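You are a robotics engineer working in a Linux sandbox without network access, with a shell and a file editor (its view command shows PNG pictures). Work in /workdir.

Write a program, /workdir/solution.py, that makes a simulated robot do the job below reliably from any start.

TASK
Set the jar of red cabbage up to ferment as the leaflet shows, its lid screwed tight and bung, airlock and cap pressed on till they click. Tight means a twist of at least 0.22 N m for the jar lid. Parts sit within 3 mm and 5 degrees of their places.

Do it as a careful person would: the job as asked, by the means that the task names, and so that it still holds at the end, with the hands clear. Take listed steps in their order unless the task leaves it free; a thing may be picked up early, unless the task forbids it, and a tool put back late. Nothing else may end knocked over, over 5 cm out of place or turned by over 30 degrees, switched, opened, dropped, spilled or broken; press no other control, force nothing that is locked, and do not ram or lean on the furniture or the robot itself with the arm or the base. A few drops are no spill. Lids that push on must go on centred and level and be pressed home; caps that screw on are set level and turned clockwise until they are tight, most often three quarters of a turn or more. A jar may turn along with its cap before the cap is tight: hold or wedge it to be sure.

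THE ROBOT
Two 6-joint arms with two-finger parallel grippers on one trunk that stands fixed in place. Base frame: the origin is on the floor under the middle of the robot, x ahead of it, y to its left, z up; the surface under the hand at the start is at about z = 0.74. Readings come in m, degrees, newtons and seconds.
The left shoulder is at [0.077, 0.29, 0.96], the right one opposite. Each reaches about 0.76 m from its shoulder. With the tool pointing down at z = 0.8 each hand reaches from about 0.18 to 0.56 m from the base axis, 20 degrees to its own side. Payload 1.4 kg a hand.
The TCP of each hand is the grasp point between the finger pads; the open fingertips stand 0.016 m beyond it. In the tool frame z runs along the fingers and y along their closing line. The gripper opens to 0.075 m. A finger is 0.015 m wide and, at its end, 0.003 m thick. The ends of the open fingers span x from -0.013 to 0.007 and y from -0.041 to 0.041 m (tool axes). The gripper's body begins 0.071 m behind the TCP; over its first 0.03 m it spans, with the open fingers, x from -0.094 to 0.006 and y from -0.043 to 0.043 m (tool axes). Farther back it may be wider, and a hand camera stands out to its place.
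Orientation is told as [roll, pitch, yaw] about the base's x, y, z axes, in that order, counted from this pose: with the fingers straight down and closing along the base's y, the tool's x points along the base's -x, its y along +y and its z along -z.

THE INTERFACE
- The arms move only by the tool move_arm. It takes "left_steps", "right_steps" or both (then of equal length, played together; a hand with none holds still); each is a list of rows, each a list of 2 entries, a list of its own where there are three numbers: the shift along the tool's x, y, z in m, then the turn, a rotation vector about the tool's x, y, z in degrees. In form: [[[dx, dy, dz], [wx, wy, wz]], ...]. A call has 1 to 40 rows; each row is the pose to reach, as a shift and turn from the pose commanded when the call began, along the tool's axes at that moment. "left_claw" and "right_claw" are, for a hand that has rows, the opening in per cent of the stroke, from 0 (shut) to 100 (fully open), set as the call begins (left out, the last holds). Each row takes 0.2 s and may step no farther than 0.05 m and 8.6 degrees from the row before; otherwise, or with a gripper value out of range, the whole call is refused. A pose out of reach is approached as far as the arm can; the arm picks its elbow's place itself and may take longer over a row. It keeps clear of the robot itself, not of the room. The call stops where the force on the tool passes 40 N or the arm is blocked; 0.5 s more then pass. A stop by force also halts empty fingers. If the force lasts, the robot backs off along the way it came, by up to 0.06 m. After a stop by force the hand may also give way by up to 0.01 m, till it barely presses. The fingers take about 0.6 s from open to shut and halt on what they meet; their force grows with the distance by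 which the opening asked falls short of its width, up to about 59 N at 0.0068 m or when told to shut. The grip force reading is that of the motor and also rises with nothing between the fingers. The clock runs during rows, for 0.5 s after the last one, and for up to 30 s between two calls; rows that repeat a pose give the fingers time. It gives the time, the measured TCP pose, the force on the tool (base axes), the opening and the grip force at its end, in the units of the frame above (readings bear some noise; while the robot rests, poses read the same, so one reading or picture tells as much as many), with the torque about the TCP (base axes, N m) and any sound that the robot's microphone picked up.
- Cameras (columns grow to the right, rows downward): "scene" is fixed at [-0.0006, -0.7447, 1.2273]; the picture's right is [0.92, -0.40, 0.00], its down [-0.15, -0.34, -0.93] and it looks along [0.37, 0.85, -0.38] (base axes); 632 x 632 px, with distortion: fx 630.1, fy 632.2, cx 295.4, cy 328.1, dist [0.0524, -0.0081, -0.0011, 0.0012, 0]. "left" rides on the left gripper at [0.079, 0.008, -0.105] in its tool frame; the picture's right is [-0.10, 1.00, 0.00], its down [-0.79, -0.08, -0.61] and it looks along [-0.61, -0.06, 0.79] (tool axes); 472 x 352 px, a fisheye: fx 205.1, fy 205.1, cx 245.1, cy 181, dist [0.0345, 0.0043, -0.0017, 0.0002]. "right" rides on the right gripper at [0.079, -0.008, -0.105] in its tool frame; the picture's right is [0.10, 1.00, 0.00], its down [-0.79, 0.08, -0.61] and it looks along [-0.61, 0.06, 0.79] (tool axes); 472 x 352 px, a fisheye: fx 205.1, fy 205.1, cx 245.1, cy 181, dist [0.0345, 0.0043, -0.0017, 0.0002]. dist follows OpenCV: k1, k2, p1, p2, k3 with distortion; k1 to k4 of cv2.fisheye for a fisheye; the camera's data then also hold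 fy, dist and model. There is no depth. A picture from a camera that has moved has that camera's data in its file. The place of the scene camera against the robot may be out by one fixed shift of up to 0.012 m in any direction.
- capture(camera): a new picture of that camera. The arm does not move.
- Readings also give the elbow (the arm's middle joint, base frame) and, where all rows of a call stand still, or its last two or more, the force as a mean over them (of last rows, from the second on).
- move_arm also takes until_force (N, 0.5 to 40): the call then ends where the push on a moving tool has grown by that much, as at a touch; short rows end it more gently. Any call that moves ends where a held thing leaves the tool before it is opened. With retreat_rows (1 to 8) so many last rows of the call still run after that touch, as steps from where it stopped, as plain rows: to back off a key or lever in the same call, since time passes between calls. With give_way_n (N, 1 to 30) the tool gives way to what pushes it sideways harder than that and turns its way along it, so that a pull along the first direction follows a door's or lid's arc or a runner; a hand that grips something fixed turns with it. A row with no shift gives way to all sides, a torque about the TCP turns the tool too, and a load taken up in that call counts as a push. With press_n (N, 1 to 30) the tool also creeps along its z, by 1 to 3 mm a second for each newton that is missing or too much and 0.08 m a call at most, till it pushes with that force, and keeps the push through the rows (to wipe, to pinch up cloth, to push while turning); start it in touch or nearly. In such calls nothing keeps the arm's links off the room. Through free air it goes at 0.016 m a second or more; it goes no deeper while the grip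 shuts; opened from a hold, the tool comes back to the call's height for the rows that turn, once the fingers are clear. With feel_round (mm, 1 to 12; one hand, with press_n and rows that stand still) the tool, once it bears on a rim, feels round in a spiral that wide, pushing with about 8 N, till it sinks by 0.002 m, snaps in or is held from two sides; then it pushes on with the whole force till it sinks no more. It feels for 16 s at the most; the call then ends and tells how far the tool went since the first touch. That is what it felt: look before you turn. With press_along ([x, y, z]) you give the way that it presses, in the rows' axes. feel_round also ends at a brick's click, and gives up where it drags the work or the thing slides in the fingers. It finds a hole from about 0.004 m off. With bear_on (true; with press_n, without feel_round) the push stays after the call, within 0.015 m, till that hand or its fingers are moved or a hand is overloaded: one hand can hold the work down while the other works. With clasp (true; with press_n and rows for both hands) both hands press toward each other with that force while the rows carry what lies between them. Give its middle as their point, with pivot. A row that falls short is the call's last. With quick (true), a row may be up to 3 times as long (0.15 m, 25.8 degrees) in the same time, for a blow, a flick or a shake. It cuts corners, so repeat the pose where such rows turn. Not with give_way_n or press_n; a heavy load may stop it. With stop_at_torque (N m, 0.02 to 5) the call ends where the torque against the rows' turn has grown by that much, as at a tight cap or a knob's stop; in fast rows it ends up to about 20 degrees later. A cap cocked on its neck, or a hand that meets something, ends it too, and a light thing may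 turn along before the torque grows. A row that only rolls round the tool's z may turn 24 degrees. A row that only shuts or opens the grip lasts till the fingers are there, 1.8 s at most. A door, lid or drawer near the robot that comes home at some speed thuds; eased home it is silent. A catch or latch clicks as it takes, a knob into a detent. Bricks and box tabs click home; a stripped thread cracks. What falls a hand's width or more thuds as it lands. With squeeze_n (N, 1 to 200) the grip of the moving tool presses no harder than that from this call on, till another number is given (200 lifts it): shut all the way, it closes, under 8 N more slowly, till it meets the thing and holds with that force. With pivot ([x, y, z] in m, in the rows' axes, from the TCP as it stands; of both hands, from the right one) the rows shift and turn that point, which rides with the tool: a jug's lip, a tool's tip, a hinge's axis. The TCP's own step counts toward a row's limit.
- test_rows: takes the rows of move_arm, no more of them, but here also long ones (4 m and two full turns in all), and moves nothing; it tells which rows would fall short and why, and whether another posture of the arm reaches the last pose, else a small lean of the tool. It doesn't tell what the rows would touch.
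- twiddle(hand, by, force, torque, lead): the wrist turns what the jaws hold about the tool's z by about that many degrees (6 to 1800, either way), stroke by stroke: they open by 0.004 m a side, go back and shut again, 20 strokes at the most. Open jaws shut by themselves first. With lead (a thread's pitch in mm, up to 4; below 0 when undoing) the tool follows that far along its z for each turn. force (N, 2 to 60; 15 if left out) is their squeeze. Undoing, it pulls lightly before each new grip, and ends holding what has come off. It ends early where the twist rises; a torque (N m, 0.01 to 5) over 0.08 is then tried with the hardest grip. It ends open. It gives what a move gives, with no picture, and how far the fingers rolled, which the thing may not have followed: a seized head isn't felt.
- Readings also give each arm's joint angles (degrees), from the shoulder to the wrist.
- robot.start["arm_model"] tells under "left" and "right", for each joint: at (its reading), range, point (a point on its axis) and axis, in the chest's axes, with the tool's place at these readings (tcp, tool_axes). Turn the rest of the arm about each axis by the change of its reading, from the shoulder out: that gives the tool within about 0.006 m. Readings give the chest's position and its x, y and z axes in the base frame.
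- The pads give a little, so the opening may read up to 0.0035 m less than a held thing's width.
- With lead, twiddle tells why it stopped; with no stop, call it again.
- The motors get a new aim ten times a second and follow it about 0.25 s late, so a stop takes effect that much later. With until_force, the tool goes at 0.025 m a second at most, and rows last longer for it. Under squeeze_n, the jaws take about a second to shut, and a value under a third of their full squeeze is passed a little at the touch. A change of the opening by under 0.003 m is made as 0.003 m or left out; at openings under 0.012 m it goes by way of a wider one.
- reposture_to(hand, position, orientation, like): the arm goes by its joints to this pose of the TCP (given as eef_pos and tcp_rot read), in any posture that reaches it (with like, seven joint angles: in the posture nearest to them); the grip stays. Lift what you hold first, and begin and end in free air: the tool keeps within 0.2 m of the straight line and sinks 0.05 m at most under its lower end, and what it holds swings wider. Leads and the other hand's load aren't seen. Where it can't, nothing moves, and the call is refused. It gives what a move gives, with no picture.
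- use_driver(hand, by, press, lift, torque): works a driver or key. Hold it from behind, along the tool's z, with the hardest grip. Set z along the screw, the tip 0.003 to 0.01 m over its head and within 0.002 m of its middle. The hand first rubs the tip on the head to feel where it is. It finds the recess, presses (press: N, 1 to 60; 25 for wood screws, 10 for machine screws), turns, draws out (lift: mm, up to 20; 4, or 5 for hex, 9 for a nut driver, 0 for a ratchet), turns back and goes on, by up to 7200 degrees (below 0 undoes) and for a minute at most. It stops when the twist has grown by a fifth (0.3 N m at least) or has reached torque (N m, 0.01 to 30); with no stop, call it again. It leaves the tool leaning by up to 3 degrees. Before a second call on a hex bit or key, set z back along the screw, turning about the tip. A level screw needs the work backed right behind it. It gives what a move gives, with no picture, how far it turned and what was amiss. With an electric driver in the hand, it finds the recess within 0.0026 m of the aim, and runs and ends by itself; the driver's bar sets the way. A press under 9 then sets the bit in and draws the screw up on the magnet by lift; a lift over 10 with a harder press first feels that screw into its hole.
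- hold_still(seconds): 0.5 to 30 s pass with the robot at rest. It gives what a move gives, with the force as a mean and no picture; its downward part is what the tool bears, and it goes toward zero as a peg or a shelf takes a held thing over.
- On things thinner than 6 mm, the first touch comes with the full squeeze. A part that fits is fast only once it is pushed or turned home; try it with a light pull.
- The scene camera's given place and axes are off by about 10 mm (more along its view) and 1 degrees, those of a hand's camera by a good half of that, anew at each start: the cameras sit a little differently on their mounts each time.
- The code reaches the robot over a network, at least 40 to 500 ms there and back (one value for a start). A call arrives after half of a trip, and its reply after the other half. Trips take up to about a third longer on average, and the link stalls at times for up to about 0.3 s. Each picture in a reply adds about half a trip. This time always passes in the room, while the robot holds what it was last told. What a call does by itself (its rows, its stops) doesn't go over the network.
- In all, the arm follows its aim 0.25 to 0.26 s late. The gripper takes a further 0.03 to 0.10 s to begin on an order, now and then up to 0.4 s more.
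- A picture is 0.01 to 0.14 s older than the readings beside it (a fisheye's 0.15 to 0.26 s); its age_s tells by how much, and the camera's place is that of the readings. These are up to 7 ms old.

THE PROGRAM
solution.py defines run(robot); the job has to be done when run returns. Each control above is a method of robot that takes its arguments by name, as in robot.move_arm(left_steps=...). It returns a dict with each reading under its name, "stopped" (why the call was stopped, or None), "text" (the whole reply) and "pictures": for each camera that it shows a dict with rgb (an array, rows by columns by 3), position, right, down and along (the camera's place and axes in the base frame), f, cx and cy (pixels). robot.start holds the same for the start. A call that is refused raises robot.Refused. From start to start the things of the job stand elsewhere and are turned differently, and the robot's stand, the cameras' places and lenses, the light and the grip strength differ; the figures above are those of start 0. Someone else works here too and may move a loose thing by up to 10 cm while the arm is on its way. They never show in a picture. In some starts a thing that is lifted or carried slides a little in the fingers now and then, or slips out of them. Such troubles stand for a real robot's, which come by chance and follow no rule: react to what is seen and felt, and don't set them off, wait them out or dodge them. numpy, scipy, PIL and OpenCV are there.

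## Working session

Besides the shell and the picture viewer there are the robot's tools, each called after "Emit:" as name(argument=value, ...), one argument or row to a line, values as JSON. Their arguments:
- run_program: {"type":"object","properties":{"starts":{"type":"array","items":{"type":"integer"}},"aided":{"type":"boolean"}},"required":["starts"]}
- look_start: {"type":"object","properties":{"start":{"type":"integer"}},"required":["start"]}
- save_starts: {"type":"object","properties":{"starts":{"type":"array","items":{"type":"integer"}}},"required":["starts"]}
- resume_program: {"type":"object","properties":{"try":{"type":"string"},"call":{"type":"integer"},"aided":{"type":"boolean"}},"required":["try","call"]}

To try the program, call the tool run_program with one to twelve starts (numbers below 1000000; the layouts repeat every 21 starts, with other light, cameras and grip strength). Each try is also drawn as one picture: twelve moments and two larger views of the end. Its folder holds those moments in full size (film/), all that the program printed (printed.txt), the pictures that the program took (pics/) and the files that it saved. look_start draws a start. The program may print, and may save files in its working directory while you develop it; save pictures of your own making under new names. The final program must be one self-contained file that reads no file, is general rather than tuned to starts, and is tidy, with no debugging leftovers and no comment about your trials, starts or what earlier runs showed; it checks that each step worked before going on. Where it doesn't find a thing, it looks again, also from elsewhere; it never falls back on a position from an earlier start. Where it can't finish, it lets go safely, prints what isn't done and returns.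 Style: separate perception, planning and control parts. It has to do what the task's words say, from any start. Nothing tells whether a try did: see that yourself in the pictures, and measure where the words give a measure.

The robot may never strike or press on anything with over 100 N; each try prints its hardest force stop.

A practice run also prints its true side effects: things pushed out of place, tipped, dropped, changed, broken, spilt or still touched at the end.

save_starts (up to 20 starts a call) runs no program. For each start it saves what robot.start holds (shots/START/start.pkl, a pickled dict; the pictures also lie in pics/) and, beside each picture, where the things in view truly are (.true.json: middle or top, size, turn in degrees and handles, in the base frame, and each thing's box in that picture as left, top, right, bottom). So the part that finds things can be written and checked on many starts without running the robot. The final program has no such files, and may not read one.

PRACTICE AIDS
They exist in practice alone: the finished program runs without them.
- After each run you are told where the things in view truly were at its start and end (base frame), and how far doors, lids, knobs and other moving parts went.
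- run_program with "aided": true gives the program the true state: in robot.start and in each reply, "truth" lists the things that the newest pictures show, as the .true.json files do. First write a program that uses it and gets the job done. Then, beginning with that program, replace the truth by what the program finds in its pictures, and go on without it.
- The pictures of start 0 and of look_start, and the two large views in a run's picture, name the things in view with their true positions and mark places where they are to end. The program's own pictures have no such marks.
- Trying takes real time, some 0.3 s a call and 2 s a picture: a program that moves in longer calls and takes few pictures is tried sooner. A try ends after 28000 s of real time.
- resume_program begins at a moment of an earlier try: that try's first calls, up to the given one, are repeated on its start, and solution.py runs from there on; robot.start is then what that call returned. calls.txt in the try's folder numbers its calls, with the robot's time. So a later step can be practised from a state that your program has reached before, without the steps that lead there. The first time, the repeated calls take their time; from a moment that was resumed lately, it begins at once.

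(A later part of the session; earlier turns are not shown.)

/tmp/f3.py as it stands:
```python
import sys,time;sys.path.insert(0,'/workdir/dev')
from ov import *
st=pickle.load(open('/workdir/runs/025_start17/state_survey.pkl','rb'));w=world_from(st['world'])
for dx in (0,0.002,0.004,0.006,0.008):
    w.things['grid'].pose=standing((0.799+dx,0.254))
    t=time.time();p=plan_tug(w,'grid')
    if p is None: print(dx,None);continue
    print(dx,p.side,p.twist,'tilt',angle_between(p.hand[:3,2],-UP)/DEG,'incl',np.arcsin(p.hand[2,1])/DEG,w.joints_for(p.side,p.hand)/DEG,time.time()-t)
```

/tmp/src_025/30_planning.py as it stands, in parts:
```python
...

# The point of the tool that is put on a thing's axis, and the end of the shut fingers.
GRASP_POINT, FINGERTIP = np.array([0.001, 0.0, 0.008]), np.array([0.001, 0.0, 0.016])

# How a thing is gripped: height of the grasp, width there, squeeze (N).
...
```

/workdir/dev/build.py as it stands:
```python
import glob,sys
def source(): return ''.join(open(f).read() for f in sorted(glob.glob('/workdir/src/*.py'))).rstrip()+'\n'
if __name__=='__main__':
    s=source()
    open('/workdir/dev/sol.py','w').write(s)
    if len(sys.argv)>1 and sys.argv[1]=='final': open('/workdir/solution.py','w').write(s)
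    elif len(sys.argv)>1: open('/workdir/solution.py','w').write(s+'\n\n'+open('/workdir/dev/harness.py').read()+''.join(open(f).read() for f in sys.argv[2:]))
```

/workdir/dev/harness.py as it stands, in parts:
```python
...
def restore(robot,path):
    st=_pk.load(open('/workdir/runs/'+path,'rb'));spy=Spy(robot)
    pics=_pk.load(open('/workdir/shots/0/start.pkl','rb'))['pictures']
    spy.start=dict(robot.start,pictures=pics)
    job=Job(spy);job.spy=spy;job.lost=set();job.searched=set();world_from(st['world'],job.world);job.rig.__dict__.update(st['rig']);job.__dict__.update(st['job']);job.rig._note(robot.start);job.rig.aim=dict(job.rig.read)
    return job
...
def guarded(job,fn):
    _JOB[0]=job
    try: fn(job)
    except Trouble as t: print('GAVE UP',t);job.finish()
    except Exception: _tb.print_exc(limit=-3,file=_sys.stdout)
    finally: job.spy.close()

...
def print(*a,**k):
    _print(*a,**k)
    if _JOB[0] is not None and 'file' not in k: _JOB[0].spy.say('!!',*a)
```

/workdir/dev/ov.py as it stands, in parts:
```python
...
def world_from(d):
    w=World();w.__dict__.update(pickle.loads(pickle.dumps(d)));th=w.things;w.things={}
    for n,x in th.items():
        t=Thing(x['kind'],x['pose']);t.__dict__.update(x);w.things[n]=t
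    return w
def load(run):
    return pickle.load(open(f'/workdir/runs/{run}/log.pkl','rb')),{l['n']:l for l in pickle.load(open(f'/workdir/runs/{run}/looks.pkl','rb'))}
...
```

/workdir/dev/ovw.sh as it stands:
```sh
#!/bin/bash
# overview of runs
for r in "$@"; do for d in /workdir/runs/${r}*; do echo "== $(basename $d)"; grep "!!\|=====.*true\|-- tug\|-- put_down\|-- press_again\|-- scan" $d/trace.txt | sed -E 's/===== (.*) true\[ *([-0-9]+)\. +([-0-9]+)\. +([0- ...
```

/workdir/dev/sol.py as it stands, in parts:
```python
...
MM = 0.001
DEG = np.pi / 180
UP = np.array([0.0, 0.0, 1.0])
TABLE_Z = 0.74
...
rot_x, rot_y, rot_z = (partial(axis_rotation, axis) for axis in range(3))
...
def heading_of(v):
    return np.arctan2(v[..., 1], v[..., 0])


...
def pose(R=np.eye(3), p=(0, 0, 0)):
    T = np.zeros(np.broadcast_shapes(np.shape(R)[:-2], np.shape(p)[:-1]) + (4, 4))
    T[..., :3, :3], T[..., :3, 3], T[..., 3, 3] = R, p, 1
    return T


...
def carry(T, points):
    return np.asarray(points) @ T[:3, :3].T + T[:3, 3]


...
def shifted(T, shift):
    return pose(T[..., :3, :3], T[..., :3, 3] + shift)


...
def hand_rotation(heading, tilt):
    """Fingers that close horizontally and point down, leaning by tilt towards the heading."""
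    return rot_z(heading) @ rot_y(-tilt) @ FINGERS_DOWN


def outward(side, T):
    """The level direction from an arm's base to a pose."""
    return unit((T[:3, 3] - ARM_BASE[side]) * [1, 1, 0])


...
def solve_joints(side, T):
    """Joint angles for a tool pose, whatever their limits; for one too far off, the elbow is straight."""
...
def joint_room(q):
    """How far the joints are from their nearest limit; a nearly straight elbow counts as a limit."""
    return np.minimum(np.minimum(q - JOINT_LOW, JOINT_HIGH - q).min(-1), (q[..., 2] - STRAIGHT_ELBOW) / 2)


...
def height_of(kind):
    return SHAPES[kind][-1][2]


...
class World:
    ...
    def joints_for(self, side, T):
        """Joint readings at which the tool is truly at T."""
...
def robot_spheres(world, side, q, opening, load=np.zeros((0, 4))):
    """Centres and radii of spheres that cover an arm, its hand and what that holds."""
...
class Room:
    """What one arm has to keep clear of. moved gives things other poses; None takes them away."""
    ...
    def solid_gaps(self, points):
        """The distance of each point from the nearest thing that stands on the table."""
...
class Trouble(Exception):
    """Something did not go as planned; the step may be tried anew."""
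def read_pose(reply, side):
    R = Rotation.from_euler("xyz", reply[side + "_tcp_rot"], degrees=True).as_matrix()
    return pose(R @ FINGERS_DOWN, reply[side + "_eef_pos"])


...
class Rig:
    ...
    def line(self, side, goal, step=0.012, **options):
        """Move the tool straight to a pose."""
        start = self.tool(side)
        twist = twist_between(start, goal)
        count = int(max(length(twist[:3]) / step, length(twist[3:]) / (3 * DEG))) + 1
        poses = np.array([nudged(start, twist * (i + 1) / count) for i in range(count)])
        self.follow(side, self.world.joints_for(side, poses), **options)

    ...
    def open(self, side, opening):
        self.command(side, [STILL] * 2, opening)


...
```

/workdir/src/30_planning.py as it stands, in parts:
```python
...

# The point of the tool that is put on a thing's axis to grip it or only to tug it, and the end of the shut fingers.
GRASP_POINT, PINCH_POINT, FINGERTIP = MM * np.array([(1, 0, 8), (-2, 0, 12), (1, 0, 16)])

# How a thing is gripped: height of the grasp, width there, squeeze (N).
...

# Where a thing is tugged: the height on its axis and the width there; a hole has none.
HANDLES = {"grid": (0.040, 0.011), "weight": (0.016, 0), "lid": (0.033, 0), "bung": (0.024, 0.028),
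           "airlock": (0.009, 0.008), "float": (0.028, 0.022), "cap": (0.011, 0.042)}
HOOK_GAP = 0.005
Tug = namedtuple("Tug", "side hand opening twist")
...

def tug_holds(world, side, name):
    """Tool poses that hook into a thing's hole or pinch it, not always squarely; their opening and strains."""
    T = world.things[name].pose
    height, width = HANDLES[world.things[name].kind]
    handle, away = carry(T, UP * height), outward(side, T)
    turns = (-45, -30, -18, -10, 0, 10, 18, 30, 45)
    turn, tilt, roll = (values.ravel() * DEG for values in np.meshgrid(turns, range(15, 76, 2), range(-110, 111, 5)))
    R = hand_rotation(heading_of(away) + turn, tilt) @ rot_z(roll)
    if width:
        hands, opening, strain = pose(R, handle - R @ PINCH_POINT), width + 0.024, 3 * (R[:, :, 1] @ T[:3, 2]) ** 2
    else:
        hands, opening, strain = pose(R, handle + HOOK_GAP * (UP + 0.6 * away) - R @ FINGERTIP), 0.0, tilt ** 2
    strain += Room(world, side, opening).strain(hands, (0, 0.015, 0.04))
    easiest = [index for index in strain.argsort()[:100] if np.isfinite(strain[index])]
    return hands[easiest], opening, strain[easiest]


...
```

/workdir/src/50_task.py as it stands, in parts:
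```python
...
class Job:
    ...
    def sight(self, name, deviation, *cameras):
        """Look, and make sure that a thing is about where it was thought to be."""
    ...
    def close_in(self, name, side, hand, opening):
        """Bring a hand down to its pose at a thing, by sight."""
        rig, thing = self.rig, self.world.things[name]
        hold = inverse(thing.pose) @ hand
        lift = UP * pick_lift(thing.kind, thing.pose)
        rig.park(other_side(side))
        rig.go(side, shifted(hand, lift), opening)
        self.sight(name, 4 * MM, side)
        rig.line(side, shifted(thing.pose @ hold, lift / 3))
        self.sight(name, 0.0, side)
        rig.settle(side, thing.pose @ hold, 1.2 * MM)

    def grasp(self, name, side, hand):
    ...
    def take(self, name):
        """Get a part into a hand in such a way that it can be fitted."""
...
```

Emit:
run_program(
  starts=[17,8],
  aided=true,
)

```text
start 17: the program ran to its end; ended at 896 s after 533 calls; force stops 0; side effects: none; picture: runs/026_start17/film.png
truly, at the start (base frame, m): pickling jar middle [0.46, 0.193, 0.815], turned 132.0 degrees; pressing grid middle [0.8, 0.25, 0.763], turned -63.0 degrees; pickle weight middle [0.658, 0.186, 0.748], turned 130.0 degrees; pickle weight middle [0.629, 0.1, 0.748], turned -152.0 degrees; airlock float middle [0.277, 0.0, 0.758], turned -53.0 degrees; jar lid middle [0.748, 0.42, 0.756], turned 84.0 degrees; rubber bung middle [0.268, -0.081, 0.755], turned 151.0 degrees; airlock middle [0.496, 0.033, 0.757], turned -153.0 degrees; airlock cap middle [0.34, 0.092, 0.748], turned -28.0 degrees; airlock stand middle [0.385, -0.145, 0.752], turned -135.0 degrees
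truly, at the end (base frame, m): pickling jar middle [0.46, 0.193, 0.815], turned 131.0 degrees; pressing grid middle [0.461, 0.193, 0.863], turned -77.0 degrees; pickle weight middle [0.462, 0.193, 0.868], turned 145.0 degrees; pickle weight middle [0.462, 0.194, 0.852], turned -168.0 degrees; airlock float middle [0.461, 0.194, 0.956], turned -18.0 degrees; jar lid middle [0.46, 0.193, 0.895], turned 60.0 degrees; rubber bung middle [0.46, 0.193, 0.912], turned -159.0 degrees; airlock middle [0.46, 0.193, 0.945], turned -128.0 degrees; airlock cap middle [0.46, 0.193, 0.98], turned -3.0 degrees; cactus middle [0.355, -0.609, 0.82], turned 179.0 degrees
Fitting the grid: the left arm was stopped: stopped in row 2 (left hand): the held thing left the tool; the commanded pose is now the measured one.
Fitting the grid: the grid isn't where it was.
Fitting the lid: the left arm was stopped: stopped in row 5 (left hand): the held thing left the tool; the commanded pose is now the measured one.

start 8: the program ran to its end; ended at 824 s after 604 calls; force stops 0; side effects: none; picture: runs/026_start8/film.png
truly, at the start (base frame, m): pickling jar middle [0.4, -0.207, 0.815], turned 106.0 degrees; pressing grid middle [0.565, 0.166, 0.763], turned 7.0 degrees; pickle weight middle [0.411, 0.196, 0.748], turned -34.0 degrees; pickle weight middle [0.588, 0.38, 0.748], turned 12.0 degrees; airlock float middle [0.321, 0.007, 0.758], turned -163.0 degrees; jar lid middle [0.417, 0.398, 0.756], turned 60.0 degrees; rubber bung middle [0.461, 0.118, 0.755], turned 127.0 degrees; airlock middle [0.389, -0.011, 0.757], turned -84.0 degrees; airlock cap middle [0.555, -0.268, 0.748], turned -93.0 degrees; airlock stand middle [0.525, -0.18, 0.752],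 turned -90.0 degrees
truly, at the end (base frame, m): pickling jar middle [0.4, -0.207, 0.815], turned 105.0 degrees; pressing grid middle [0.4, -0.207, 0.863], turned -29.0 degrees; pickle weight middle [0.4, -0.208, 0.852], turned -70.0 degrees; pickle weight middle [0.4, -0.208, 0.868], turned -64.0 degrees; airlock float middle [0.401, -0.207, 0.956], turned 162.0 degrees; jar lid middle [0.4, -0.207, 0.895], turned -8.0 degrees; rubber bung middle [0.4, -0.207, 0.912], turned 101.0 degrees; airlock middle [0.4, -0.207, 0.945], turned 125.0 degrees; airlock cap middle [0.4, -0.207, 0.98], turned -103.0 degrees
```

```bash
cd /workdir; bash dev/ovw.sh 026; sed -n 26,100p runs/026_start17/trace.txt | cut -c1-200; python3 - <<'E'
import pickle
log=pickle.load(open('/workdir/runs/026_start17/log.pkl','rb'));last=None
for n,(nm,kw,r) in enumerate(log[:95]):
    t=[(x['centre'],x['tilt']) for x in r.get('truth',[]) if 'grid' in x['name']]
    if t and t!=last: print(n,t);last=t
E
```

```text
== 026_start17
-- tug grid !! the left arm was stopped: stopped in row 2 (left hand): the held thing left the tool; the commanded pose is now the measured one. -- tug grid !! the grid isn't where it was. -- scan grid(1,0,123,0) weight 1(0,1,112,0) weight 2(0,-1,128,0) !! the left arm was stopped: stopped in row 5 (left hand): the held thing left the tool; the commanded pose is now the measured one. -- scan lid(0,0,155,0) bung(0,0,172,0) airlock(0,0,205,0) float(1,1,216,0) cap(0,0,240,0) 
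== 026_start8
grid(1,0,123,0) weight 1(2,0,112,0) weight 2(0,-1,128,0) lid(0,0,155,0) bung(0,0,172,0) -- press_again airlock airlock(0,0,205,0) float(1,0,216,0) cap(0,0,240,0) 
== checkpoint survey 23
===== grid
-- tug grid
#24 t58 move l n26 d[-114.9 -592.2  279.5] {'left_claw': 46.67} -> p[793.9 255.8 819.5] F[-0.3  0.2 -0.2] M[-0.03, -0.01, 0.0] w35.0 g0  
#25 capture left
   seen l.grid:189/213 l.w1:65/68 l.w2:62/62
#26 t60 move l n5 d[ 15.  -16.5  10.1]  -> p[795.4 255.5 796.9] F[-0.5  0.1  0.8] M[-0.03, 0.03, -0.01] w35.0 g0  
#27 capture left
   seen l.grid:164/221 l.w1:56/60 l.w2:64/64
#28 t62 move l n4 d[  9.6 -11.    7. ]  -> p[794.5 256.1 779.3] F[-3.1  0.1  0.9] M[0.03, 0.0, 0.01] w35.0 g0  
#29 t64 move l n3 d[0. 0. 0.] {'squeeze_n': 3, 'left_claw': 0.0} -> p[794.7 256.3 779.6] F[-1.4 -0.1  0.9] M[-0.04, 0.07, 0.02] w20.3 g1  
#30 t66 move l n26 d[ 31.8 -23.4 -83.5]  -> p[795.8 256.4 780.9] F[-1.2 -1.  -0.2] M[-0.06, -0.05, -0.02] w10.1 g1 STOP stopped in row 2 (left hand): the held thing left the tool; the commanded pose i
!! Fitting the grid: the left arm was stopped: stopped in row 2 (left hand): the held thing left the tool; the commanded pose is now the measured one.
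-- recover
#31 t67 move l n3 d[-0.  0.  0.]  -> p[796.1 256.6 781.4] F[-1.7  0.1  0.4] M[-0.01, -0.01, -0.04] w0.0 g26  
#32 t68 move l n2 d[0. 0. 0.] {'left_claw': 21.33} -> p[796.2 256.6 781.3] F[-2.6  0.1  0.8] M[0.0, 0.02, 0.02] w16.1 g0  
#33 t70 move l n7 d[-29.4  35.3 -20.3]  -> p[796.5 256.4 832. ] F[ 0.1  0.2 -0.6] M[0.01, 0.0, -0.02] w16.1 g0  
#34 t72 move r n3 d[ 0.7 -1.6 -0.2]  -> p[ 219.7 -496.9 1060.7] F[ 0.7 -0.8  0.8] M[0.01, 0.02, 0.0] w74.9 g0  
-- tug grid
#35 t74 move l n4 d[ 3.7 -5.6  2.3] {'left_claw': 46.67} -> p[795.9 256.8 825.5] F[-3.5  0.   0.8] M[-0.01, 0.02, 0.02] w35.0 g0  
#36 capture left
   seen l.grid:195/214 l.w1:60/60 l.w2:61/61
#37 t76 move l n5 d[ 11.4 -15.3  20.6]  -> p[806.9 251.5 806. ] F[-0.3  0.1  1.5] M[-0.01, 0.03, -0.02] w35.0 g0  
#38 capture left
   seen l.grid:182/212 l.w1:41/44 l.w2:49/49
#39 t79 move l n5 d[  9.2 -17.1   6.5]  -> p[812.9 248.5 803.7] F[-1.   0.5  5.1] M[-0.04, 0.0, 0.0] w34.7 g0  
#40 t80 move l n5 d[ 11.1 -20.3  -1.4]  -> p[811.6 248.3 801.7] F[0.5 0.3 7.2] M[-0.07, -0.02, -0.01] w34.7 g0  
#41 t82 move l n4 d[ 10.2 -18.2  -0.8]  -> p[809.6 247.3 797.9] F[-1.9  0.6 12.1] M[-0.07, -0.05, 0.01] w34.3 g0  
#42 t83 move l n4 d[  9.2 -13.9  -0.3]  -> p[808.7 247.2 796.3] F[ 0.3  0.6 12.8] M[-0.1, -0.01, 0.01] w33.9 g0  
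#43 t85 move l n4 d[  8.4 -12.2  -0.2]  -> p[808.3 247.9 794.5] F[ 0.1  0.4 14.8] M[-0.12, -0.15, 0.02] w33.9 g0  
#44 t88 move l n3 d[0. 0. 0.] {'squeeze_n': 3, 'left_claw': 0.0} -> p[802.3 246.4 783.2] F[-0.4  0.1 13.9] M[-0.05, -0.21, 0.01] w0.0 g30  
#45 t94 move l n26 d[ 29.2 -20.  -84.2]  -> p[717.5 287.9 786.6] F[ 3.3 -1.   8.8] M[-0.04, -0.15, -0.01] w0.0 g30  
#46 t95 move l n2 d[0. 0. 0.] {'left_claw': 46.67} -> p[725.2 291.9 797.5] F[ 3.1 -0.1 11. ] M[-0.08, -0.08, -0.01] w34.3 g0  
#47 t96 move l n4 d[-23.3  29.1 -14.3]  -> p[716.  291.  803.7] F[ 2.2 -0.2  4.8] M[-0.06, -0.05, 0.06] w34.7 g0  
#48 capture left
   seen l.grid:12/213 l.w1:73/74 l.w2:109/111 l.lid:12/25 l.airlock:66/68
!! Fitting the grid: the grid isn't where it was.
-- recover
#49 t99 move l n8 d[ 15.8 -26.6   1.1]  -> p[715.5 290.  798.3] F[-4.7  1.2 16.8] M[-0.14, 0.13, -0.01] w34.3 g0  
#50 t101 move l n7 d[-26.4  26.6 -24.4]  -> p[688.9 289.2 797.1] F[-3.5 -0.1  0.9] M[-0.01, -0.01, -0.05] w35.0 g0  
#51 t103 move r n3 d[ 0.4 -1.3 -0.3]  -> p[ 218.4 -497.  1060.2] F[ 0.7 -0.2  0.6] M[0.02, 0.01, -0.02] w74.9 g0  
-- scan
#52 t108 move l n21 d[-137.3 -369.8 -352.9] {'left_claw': 100.0} -> p[ 258.6  114.2 1047.1] F[ 0.4 -0.7  0.5] M[-0.02, 0.03, 0.0] w74.9 g0  
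#53 capture left
#54 t110 move l n9 d[-56.2  78.   -6.5] {'left_claw': 100.0} -> p[ 352.9  108.8 1060.2] F[-0.6  0.6 -0.7] M[0.01, -0.03, -0.03] w74.9 g0  
#55 capture left
#56 t113 move l n10 d[ 29.8 203.8   2.9] {'left_claw': 100.0} -> p[ 388.2  313.1 1049.5] F[1.3 0.3 0.6] M[0.01, -0.02, -0.02] w74.9 g0  
#57 capture left
#58 t117 move l n12 d[104.2  51.5 -23.8] {'left_claw': 100.0} -> p[ 311.8  401.  1051. ] F[1.  0.5 0.9] M[-0.01, 0.03, -0.01] w74.9 g0  
#59 capture left
#60 t120 move l n8 d[ 10.7 127.8 -12.4]  -> p[ 222.9  496.7 1060.2] F[0.4 0.7 0.8] M[0.0, 0.02, 0.05] w74.9 g0  
#61 t124 move r n19 d[262.7 272.2 -60.3] {'right_claw': 100.0} -> p[ 257.7 -115.8 1050.4] F[-1.2 -0.7 -1.1] M[0.02, -0.01, 0.01] w74.9 g0  
#62 capture right
#63 t127 move r n9 d[-57.1 -77.8  -4.9] {'right_claw': 100.0} -> p[ 350.5 -110.7 1059.3] F[-1.3 -0.8 -1.1] M[0.03, -0.02, -0.01] w74.9 g0  
#64 capture right
#65 t130 move r n10 d[  28.1 -203.3    2.4] {'right_claw': 100.0} -> p[ 390.8 -312.2 1051.1] F[ 0.9 -0.1  0.5] M[-0.03, -0.01, -0.03] w74.9 g0  
#66 capture right
#67 t133 move r n12 d[105.6 -51.5 -23.8] {'right_claw': 100.0} -> p[ 311.6 -402.  1049.4] F[ 0.5 -0.1  0.4] M[0.01, 0.0, 0.03] w74.9 g0  
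#68 capture right
#69 t136 move r n8 d[  10.8 -127.3  -13.1]  -> p[ 222.9 -495.3 1060.8] F[ 0.5 -1.   0.8] M[0.02, 0.03, -0.05] w74.9 g0  
-- grasp grid left
#70 t144 move l n24 d[ -83.7 -516.   267. ] {'left_claw': 36.0} -> p[713.2 277.9 824.2] F[-1.7  0.1 -0.1] M[0.01, 0.01, 0.04] w26.9 g0  
#71 capture left
   seen l.grid:181/213 l.w2:111/111 l.lid:192/192
#72 t146 move l n5 d[22.2  3.3 20.9]  -> p[716.8 281.2 794.6] F[-1.8 -0.4  0.6] M[0.0, 0.04, 0.0] w26.9 g0  
#73 capture left
   seen l.grid:157/219 l.w2:114/118 l.lid:116/202
#74 t148 move l n4 d[12.2  1.4  9.7]  -> p[715.8 283.2 779.3] F[ 0.1 -0.3  0.7] M[0.01, 0.01, 0.0] w26.9 g0  
#75 t150 move l n3 d[0. 0. 0.] {'squeeze_n': 25, 'left_claw': 0.0} -> p[716.1 283.3 777.6] F[-0.  -0.1  0.4] M[-0.02, -0.01, 0.0] w10.9 g23  
#76 t152 move l n6 d[-33.3  -0.2 -28.6]  -> p[716.  283.7 817.8] F[ 0.7 -0.2 -1. ] M[0.0, 0.01, -0.03] w10.9 g23  
#77 capture left
   seen l.grid:118/171 l.w2:91/106 l.lid:193/194
   held grid true[257.  89.  62.] tilt0 est[258.4  89.7  62.6] tilt0.9 err[1.4 0.7 0.6] inhand [0.9 0.1 6.8] sd [0.4 0.2 1.2]
-- bring grid
#78 t157 move l n19 d[  92.   -73.  -353.6]  -> p[390.3 211.9 985.1] F[0.6 0.1 0.1] M[0.0, -0.01, 0.03] w10.9 g23  
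0 [([0.8, 0.25, 0.763], 0)]
26 [([0.801, 0.251, 0.763], 0)]
29 [([0.805, 0.253, 0.763], 0)]
30 [([0.81, 0.245, 0.763], 0)]
31 [([0.811, 0.243, 0.763], 0)]
39 [([0.818, 0.241, 0.763], 0)]
40 [([0.817, 0.24, 0.763], 0)]
41 [([0.819, 0.239, 0.763], 0)]
42 [([0.815, 0.239, 0.763], 0)]
44 [([0.817, 0.244, 0.763], 0)]
45 [([0.731, 0.283, 0.763], 0)]
46 [([0.73, 0.283, 0.763], 0)]
47 [([0.716, 0.281, 0.763], 0)]
50 [([0.717, 0.281, 0.763], 0)]
76 [([0.717, 0.282, 0.802], 0)]
78 [([0.392, 0.211, 0.971], 1)]
80 [([0.455, 0.193, 0.931], 0)]
84 [([0.459, 0.194, 0.916], 0)]
85 [([0.46, 0.193, 0.916], 1)]
88 [([0.461, 0.194, 0.9], 1)]
91 [([0.46, 0.193, 0.863], 0)]
93 [([0.461, 0.193, 0.863], 0)]
```

```bash
cd /workdir; python3 - <<'E'
import sys;sys.path.insert(0,'/workdir/dev')
from ov import *
log,looks=load('026_start17')
w=world_from(looks[38]['after'])
for n in (26,28,29,30,35,37,39,40,41,43,44,45,46,47,49,50):
    r=log[n][2];T=read_pose(r,'left');q=solve_joints('left',T)
    R=Room(w,'left',r['left_grip_width'],moved={'grid':None});c,rad=robot_spheres(w,'left',q[None],r['left_grip_width']);h=c[0,:,2]-rad-TABLE_Z;g=R.solid_gaps(c)[0]-rad
    print(n,np.array(r['left_joint angles']),(q/DEG).round(0),r['left_elbow'],'table %.0f #%d solid %.0f #%d'%(h.min()*1000,h.argmin(),g.min()*1000,g.argmin()),r['left_force'])
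ims=[log[n][2]['pictures']['left']['rgb'][...,::-1] for n in (27,38,48)]
cv2.imwrite('pics/m.png',cv2.resize(np.hstack(ims),None,fx=1.3,fy=1.3))
E
```

```text
26 [  2.1  84.1   0.   34.4  -3.1  71.5 -58. ] [ -2.  84.  34.  -3. -18. -58.] [0.3419, 0.2889, 0.987] table 23 #48 solid 19 #48 [-0.6, 0.8, 1.3]
28 [  2.2  86.7   0.   32.9  -3.9  72.1 -58. ] [ -2.  87.  33.  -4. -18. -58.] [0.343, 0.2891, 0.975] table 7 #48 solid 8 #48 [-2.3, 0.0, 0.2]
29 [  2.2  86.8   0.   32.8  -3.9  72.1 -58. ] [ -2.  87.  33.  -4. -18. -58.] [0.343, 0.2891, 0.975] table 7 #48 solid 8 #48 [-0.4, 0.5, 1.3]
30 [  2.2  86.9   0.   32.4  -3.9  72.2 -58.1] [ -2.  87.  32.  -4. -18. -58.] [0.343, 0.2888, 0.974] table 8 #48 solid 8 #48 [-1.2, -1.0, -0.2]
35 [  2.   80.5   0.   34.9   0.2  71.4 -58.1] [ -2.  81.  35.   0. -19. -58.] [0.3401, 0.29, 1.0029] table 52 #48 solid 41 #57 [-2.4, 0.1, 1.8]
37 [  2.6  91.5   0.   18.4   3.8  72.4 -58.1] [ -3.  91.  19.   4. -18. -58.] [0.3441, 0.2872, 0.953] table 30 #48 solid 9 #56 [0.7, -0.1, 0.4]
39 [  2.9  93.7   0.   17.6  -1.1  72.9 -58.4] [ -3.  94.  17.  -1. -17. -58.] [0.343, 0.2861, 0.943] table 22 #48 solid -4 #56 [-0.4, 0.8, 5.9]
40 [  2.9  93.5   0.   18.   -0.6  72.6 -59. ] [ -3.  93.  18.  -1. -17. -59.] [0.343, 0.2859, 0.9441] table 22 #48 solid -3 #56 [0.9, 0.8, 7.0]
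41 [  2.9  94.6   0.   15.6   1.9  72.5 -58.5] [ -3.  95.  16.   2. -17. -59.] [0.343, 0.2852, 0.939] table 19 #48 solid -5 #56 [1.1, 0.5, 9.5]
43 [  2.9  92.2   0.   21.2  -1.4  72.5 -58.3] [ -3.  92.  21.  -1. -17. -58.] [0.3428, 0.286, 0.95] table 16 #48 solid -2 #56 [-0.3, -0.1, 15.8]
44 [  3.   92.5   0.   20.9   1.3  72.2 -58.5] [ -3.  92.  22.   1. -18. -59.] [0.3428, 0.2852, 0.9481] table 9 #48 solid -2 #56 [0.5, 0.7, 12.7]
45 [ -1.2  63.4   0.   77.9 -22.   68.4 -60.7] [  1.  63.  78. -22. -22. -61.] [0.316, 0.3051, 1.0779] table 21 #48 solid 29 #58 [2.8, -0.6, 8.7]
46 [ -1.2  63.3   0.   77.4 -23.8  69.4 -61.2] [  1.  63.  77. -24. -21. -61.] [0.316, 0.3051, 1.0779] table 29 #48 solid 31 #58 [2.6, 0.3, 11.3]
47 [ -1.2  60.9   0.   73.8 -10.5  69.4 -60.2] [  1.  61.  74. -10. -21. -60.] [0.3111, 0.305, 1.0882] table 45 #18 solid 53 #58 [2.5, 0.4, 4.5]
49 [ -1.2  63.6   0.   64.1   3.6  69.1 -60. ] [  1.  64.  64.   4. -21. -60.] [0.3159, 0.3049, 1.077] table 40 #18 solid 71 #59 [-3.1, 2.1, 15.6]
50 [ -1.2  73.3   0.   34.7  41.4  69.3 -58.8] [  1.  73.  35.  41. -21. -59.] [0.3329, 0.3061, 1.0362] table 39 #18 solid 69 #19 [-1.4, 0.5, 0.4]
```

View /workdir/pics/m.png

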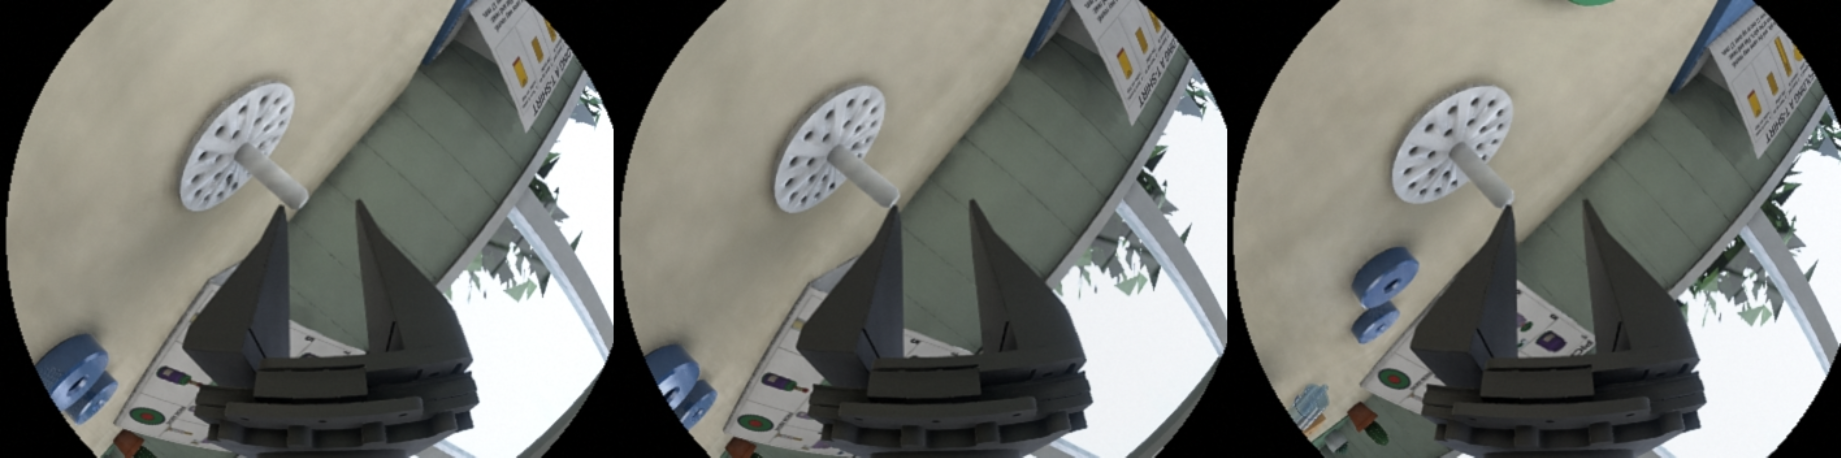

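```bash
cd /workdir; python3 - <<'E'
def sub(f,a,b,n=1):
    s=open(f).read();assert s.count(a)==n,(f,a,s.count(a));open(f,'w').write(s.replace(a,b))
def between(f,a,b,new):
    s=open(f).read();i=s.index(a);j=s.index(b,i) if b else len(s);open(f,'w').write(s[:i]+new+s[j:])
P,T='src/30_planning.py','src/50_task.py'
sub(P,'''# The point of the tool that is put on a thing's axis to grip it or only to tug it, and the end of the shut fingers.
GRASP_POINT, PINCH_POINT, FINGERTIP = MM * np.array([(1, 0, 8), (-2, 0, 12), (1, 0, 16)])
''','''# The point of the tool that is put on a thing's axis, and the end of the shut fingers.
GRASP_POINT, FINGERTIP = np.array([0.001, 0.0, 0.008]), np.array([0.001, 0.0, 0.016])
''')
between(P,'# Where a thing is tugged','HOOK_GAP = ','''# How a thing is tugged. Some are pinched: at a height on the axis, where they have a width.
PINCHES = {"bung": (0.024, 0.028), "airlock": (0.009, 0.008), "float": (0.028, 0.022), "cap": (0.011, 0.042)}
# On others the shut fingers bear down, with a corner in the hole or their flat side on the stem:
# how far their end then lies beyond the axis, and how far the hand is best rolled.
HOOKS = {"weight": (0.003, 55 * DEG), "lid": (0.003, 55 * DEG), "grid": (0.012, 90 * DEG)}
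''')
between(P,'def tug_holds','    strain += Room(world, side, opening)','''def tug_holds(world, side, name):
    """Tool poses that hook a thing or pinch it, not always squarely; their opening and strains."""
    kind, T = world.things[name].kind, world.things[name].pose
    away = outward(side, T)
    turns = (-45, -30, -18, -10, 0, 10, 18, 30, 45)
    turn, tilt, roll = (values.ravel() * DEG for values in np.meshgrid(turns, range(15, 76, 2), range(-110, 111, 10)))
    R = hand_rotation(heading_of(away) + turn, tilt) @ rot_z(roll)
    if kind in PINCHES:
        height, width = PINCHES[kind]
        hands, opening = pose(R, carry(T, UP * height) - R @ GRASP_POINT), width + 0.032
        strain = 3 * (R[:, :, 1] @ T[:3, 2]) ** 2
    else:
        beyond, best_roll = HOOKS[kind]
        hands, opening = pose(R, T[:3, 3] + (height_of(kind) + HOOK_GAP) * UP + beyond * away - R @ FINGERTIP), 0.0
        strain = tilt ** 2 + (np.abs(roll) - best_roll) ** 2
''')
E
python3 dev/build.py; python3 /tmp/f3.py;  python3 dev/t_plan.py 13 17; sed -n 196,215p runs/025_start13/trace.txt | cut -c1-160
```

```text
0 left [-0.08  0.04  0.    0.    0.    0.  ] tilt 65.00000000005343 incl -65.0 [-1.94 85.42 38.21 -7.73  7.09 93.63] 1.167966365814209
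0.002 left [-0.08  0.04  0.    0.    0.    0.  ] tilt 65.00000000005343 incl -65.0 [-1.94 86.48 35.97 -6.56  7.1  93.63] 1.0660312175750732
0.004 left [-0.08  0.04  0.    0.    0.    0.  ] tilt 67.00000000004866 incl -67.0 [-1.97 87.09 36.65 -9.86  7.25 93.38] 0.8951683044433594
0.006 left [-0.08  0.04  0.    0.    0.    0.  ] tilt 67.00000000004866 incl -67.0 [-1.97 88.23 34.24 -8.6   7.26 93.38] 0.8090760707855225
0.008 left [-0.09  0.01  0.    0.    0.    0.  ] tilt 71.00000000003945 incl -68.61542668128544 [  0.86  93.56  28.88 -12.77  -4.66  98.66] 0.4799959659576416
13 gri l15|wei DRAG (array([-0.09,  0.01,  0.  ,  0.  ,  0.  ,  0.  ]), 'left', 57, 52)|wei l45|wei r35|lid l50|bun r20|air l40|flo l25|cap r30 3.3s
17 gri DRAG (array([-0.08,  0.04,  0.  ,  0.  ,  0.  ,  0.  ]), 'left', 63, -63)|gri l50|wei l40|wei l40|lid l55|bun l10|air l40|flo l25|cap l20 2.9s
#129 capture left
   seen l.w2:146/165
#130 t194 move l n4 d[-0.4 11.2  8.9]  -> p[772.2 241.9 782.5] F[-3.5  0.3  0.7] M[0.0, 0.02, 0.01] w0.0 g11  
#131 t200 move l n26 d[-21.1  76.9 -67.5]  -> p[680.8 249.  773.5] F[ 2.5 -0.1  1.6] M[0.04, -0.07, 0.01] w0.0 g11  
#132 t201 move l n2 d[0. 0. 0.] {'left_claw': 0.0} -> p[680.8 249.  773.5] F[ 2.7 -0.2  1.8] M[-0.02, -0.04, -0.03] w0.0 g11  
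#133 t202 move l n5 d[ -0.5 -49.6 -27.4]  -> p[682.  248.9 813.5] F[ 0.5 -0.2 -0.8] M[-0.05, 0.01, 0.01] w0.0 g11  
#134 capture left
   seen l.w2:130/142
-- grasp weight 2 left
#135 t208 move l n21 d[-4.3 -7.8 20.7] {'left_claw': 93.33} -> p[702.6 256.8 810. ] F[ 0.2 -0.2  0.1] M[0.02, 0.0, 0.0] w69.7 g0  
#136 capture left
   seen l.w2:94/153 l.lid:103/133
#137 t210 move l n5 d[25.1 -1.6 16.6]  -> p[696.5 255.  779.8] F[ 0.6  0.  -0. ] M[-0.02, 0.01, -0.02] w69.7 g0  
#138 capture left
   seen l.w2:166/177 l.lid:144/152
#139 t212 move l n4 d[ 9.  -1.4  9.4]  -> p[696.9 254.4 767.2] F[-0.2  0.2  0.5] M[0.01, 0.02, -0.03] w69.7 g0  
#140 t214 move l n3 d[0. 0. 0.] {'squeeze_n': 30, 'left_claw': 0.0} -> p[696.4 255.5 765.4] F[ 0.9 -0.   0.1] M[0.03, 0.08, 0.02] w53.0 g28  
#141 t216 move l n6 d[-25.7   2.6 -25.4]  -> p[694.2 256.9 797.7] F[ 2.2  0.1 -1.6] M[-0.01, -0.03, 0.01] w53.0 g29  
#142 capture left
   slid [-0.8  0.  -0.6] 0.0
```

```bash
cd /workdir; python3 - <<'E'
def sub(f,a,b,n=1):
    s=open(f).read();assert s.count(a)==n,(f,a,s.count(a));open(f,'w').write(s.replace(a,b))
T='src/50_task.py'
sub(T,'''        self.sight(name, 4 * MM, side)
        rig.line(side, shifted(thing.pose @ hold, lift / 3))
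''','''        self.sight(name, 4 * MM, side)
        if joint_room(self.world.joints_for(side, thing.pose @ hold)) < -2 * DEG:
            raise Trouble(f"the {name} is harder to reach than it seemed")
        rig.line(side, shifted(thing.pose @ hold, lift / 3))
''')
E
cat > /tmp/p.py <<'E'
STATE='026_start17/state_survey.pkl'
def steps(job):
    job.take('grid')
def run(robot): guarded(restore(robot,STATE),steps)
E
python3 dev/build.py dev /tmp/p.py
```

```text
(no output)
```

Emit:
resume_program(
  try="026_start17",
  call=23,
  aided=true,
)

```text
start 17: the program ran to its end; ended at 78 s after 17 calls; force stops 0; side effects: pj grid is still touched; picture: runs/027_start17/film.png
truly, at the start (base frame, m): pickling jar middle [0.46, 0.193, 0.815], turned 132.0 degrees; pressing grid middle [0.8, 0.25, 0.763], turned -63.0 degrees; pickle weight middle [0.658, 0.186, 0.748], turned 130.0 degrees; pickle weight middle [0.629, 0.1, 0.748], turned -152.0 degrees; airlock float middle [0.277, 0.0, 0.758], turned -53.0 degrees; jar lid middle [0.748, 0.42, 0.756], turned 84.0 degrees; rubber bung middle [0.268, -0.081, 0.755], turned 151.0 degrees; airlock middle [0.496, 0.033, 0.757], turned -153.0 degrees; airlock cap middle [0.34, 0.092, 0.748], turned -28.0 degrees; airlock stand middle [0.385, -0.145, 0.752], turned -135.0 degrees
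truly, at the end (base frame, m): pickling jar middle [0.46, 0.193, 0.815], turned 132.0 degrees; pressing grid middle [0.719, 0.29, 0.802], turned -63.0 degrees; pickle weight middle [0.658, 0.186, 0.748], turned 130.0 degrees; pickle weight middle [0.629, 0.1, 0.748], turned -152.0 degrees; airlock float middle [0.277, 0.0, 0.758], turned -53.0 degrees; jar lid middle [0.748, 0.42, 0.756], turned 84.0 degrees; rubber bung middle [0.268, -0.081, 0.755], turned 151.0 degrees; airlock middle [0.496, 0.033, 0.757], turned -153.0 degrees; airlock cap middle [0.34, 0.092, 0.748], turned -28.0 degrees; cactus middle [0.355, -0.609, 0.82], turned 179.0 degrees
```

```bash
cd /workdir; cut -c1-170 runs/027_start17/trace.txt | grep -v seen; python3 - <<'E'
import pickle
log=pickle.load(open('/workdir/runs/027_start17/log.pkl','rb'));last=None
for n,(nm,kw,r) in enumerate(log[:95]):
    t=[(x['centre'],x['tilt']) for x in r.get('truth',[]) if 'grid' in x['name']]
    if t and t!=last: print(n,t);last=t
E
```

```text
-- tug grid
#1 t51 move l n26 d[-118.3 -603.9  264.1] {'left_claw': 0.0} -> p[802.4 247.4 834.8] F[-3.6 -0.1  0.4] M[0.01, 0.04, 0.0] w0.0 g40  
#2 capture left
#3 t53 move l n5 d[-3.  22.9 11.2]  -> p[802.7 249.6 811.5] F[-0.8 -0.1  0.5] M[-0.04, 0.06, -0.01] w0.0 g41  
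#4 capture left
#5 t55 move l n4 d[-0.2 14.4  6.8]  -> p[802.1 250.5 793.6] F[-2.4  0.3  0.8] M[0.02, 0.0, 0.0] w0.0 g40  
#6 t61 move l n26 d[-52.2  57.7 -66.5]  -> p[721.6 291.4 787.1] F[ 2.5 -0.8  2. ] M[0.0, -0.03, 0.01] w0.0 g40  
#7 t62 move l n2 d[0. 0. 0.] {'left_claw': 0.0} -> p[721.6 291.4 787.1] F[ 1.6 -0.3  2.2] M[-0.01, -0.03, 0.0] w0.0 g40  
#8 t64 move l n5 d[  0.9 -54.3 -20.7]  -> p[721.9 291.6 826.2] F[ 1.3 -0.2 -0.9] M[-0.01, -0.01, -0.01] w0.0 g40  
#9 capture left
-- grasp grid left
#10 t70 move l n21 d[0.6 6.2 0.2] {'left_claw': 36.0} -> p[720.1 292.6 823.4] F[-3.1  0.1  0.4] M[-0.01, 0.03, -0.02] w26.9 g0  
#11 capture left
#12 t72 move l n5 d[23.3 -1.7 18.3]  -> p[718.3 290.5 793.6] F[0.4 0.2 0.3] M[0.02, -0.02, 0.03] w26.9 g0  
#13 capture left
#14 t74 move l n4 d[11.2 -0.7  9.9]  -> p[718.5 289.1 779.1] F[0.2 0.1 1.1] M[-0.01, 0.04, 0.0] w26.9 g0  
#15 t76 move l n3 d[0. 0. 0.] {'squeeze_n': 25, 'left_claw': 0.0} -> p[718.4 289.3 778.3] F[-0.   0.1  0.7] M[0.02, 0.04, -0.01] w10.9 g23  
#16 t78 move l n6 d[-33.2  -0.4 -29.3]  -> p[717.6 288.8 818.6] F[ 0.3  0.  -1.1] M[0.0, -0.02, -0.01] w10.9 g22  
#17 capture left
   slid [0.8 0.  0.6] 0.0
   held grid true[259.  97.  62.] tilt0 est[260.1  97.3  62. ] tilt0.7 err[1.1 0.3 0. ] inhand [1.9 0.1 7.7] sd [0.4 0.2 1.3]
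0 [([0.8, 0.25, 0.763], 0)]
6 [([0.722, 0.291, 0.763], 0)]
8 [([0.72, 0.291, 0.763], 0)]
15 [([0.72, 0.29, 0.763], 0)]
16 [([0.719, 0.29, 0.802], 0)]
```

```bash
cd /workdir; ls; wc -l src/*; ls runs | tail -8; cat dev/build.py; cat dev/full.py; cat dev/ovw.sh
```

```text
dev
pics
runs
shots
solution.py
src
start0
    17 src/00_head.py
   230 src/10_geometry.py
   357 src/20_vision.py
   334 src/25_world.py
   132 src/28_survey.py
   382 src/30_planning.py
   193 src/40_control.py
   548 src/50_task.py
  2193 total
025_start17
025_start5
025_start6
025_start7
025_start8
026_start17
026_start8
027_start17
import glob,sys
def source(): return ''.join(open(f).read() for f in sorted(glob.glob('/workdir/src/*.py'))).rstrip()+'\n'
if __name__=='__main__':
    s=source()
    open('/workdir/dev/sol.py','w').write(s)
    if len(sys.argv)>1 and sys.argv[1]=='final': open('/workdir/solution.py','w').write(s)
    elif len(sys.argv)>1: open('/workdir/solution.py','w').write(s+'\n\n'+open('/workdir/dev/harness.py').read()+''.join(open(f).read() for f in sys.argv[2:]))
def steps(job):
    job.survey();job.spy.say('lost',job.lost);checkpoint(job,'survey')
    for name in PARTS:
        job.spy.say('=====',name)
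        job.complete(name);job.spy.say('=====',compare(job,name));checkpoint(job,name.replace(' ',''))
    job.finish()
def run(robot): guarded(fresh(robot),steps)
#!/bin/bash
# overview of runs
for r in "$@"; do for d in /workdir/runs/${r}*; do echo "== $(basename $d)"; grep "!!\|=====.*true\|-- tug\|-- put_down\|-- press_again\|-- scan" $d/trace.txt | sed -E 's/===== (.*) true\[ *([-0-9]+)\. +([-0-9]+)\. +([0-9]+)\. *\] tilt([0-9]+).*/\1(\2,\3,\4,\5)/; s/Fitting the [a-z 12]*: //' | tail -n +2 | tr '\n' ' '; echo; done; done
```

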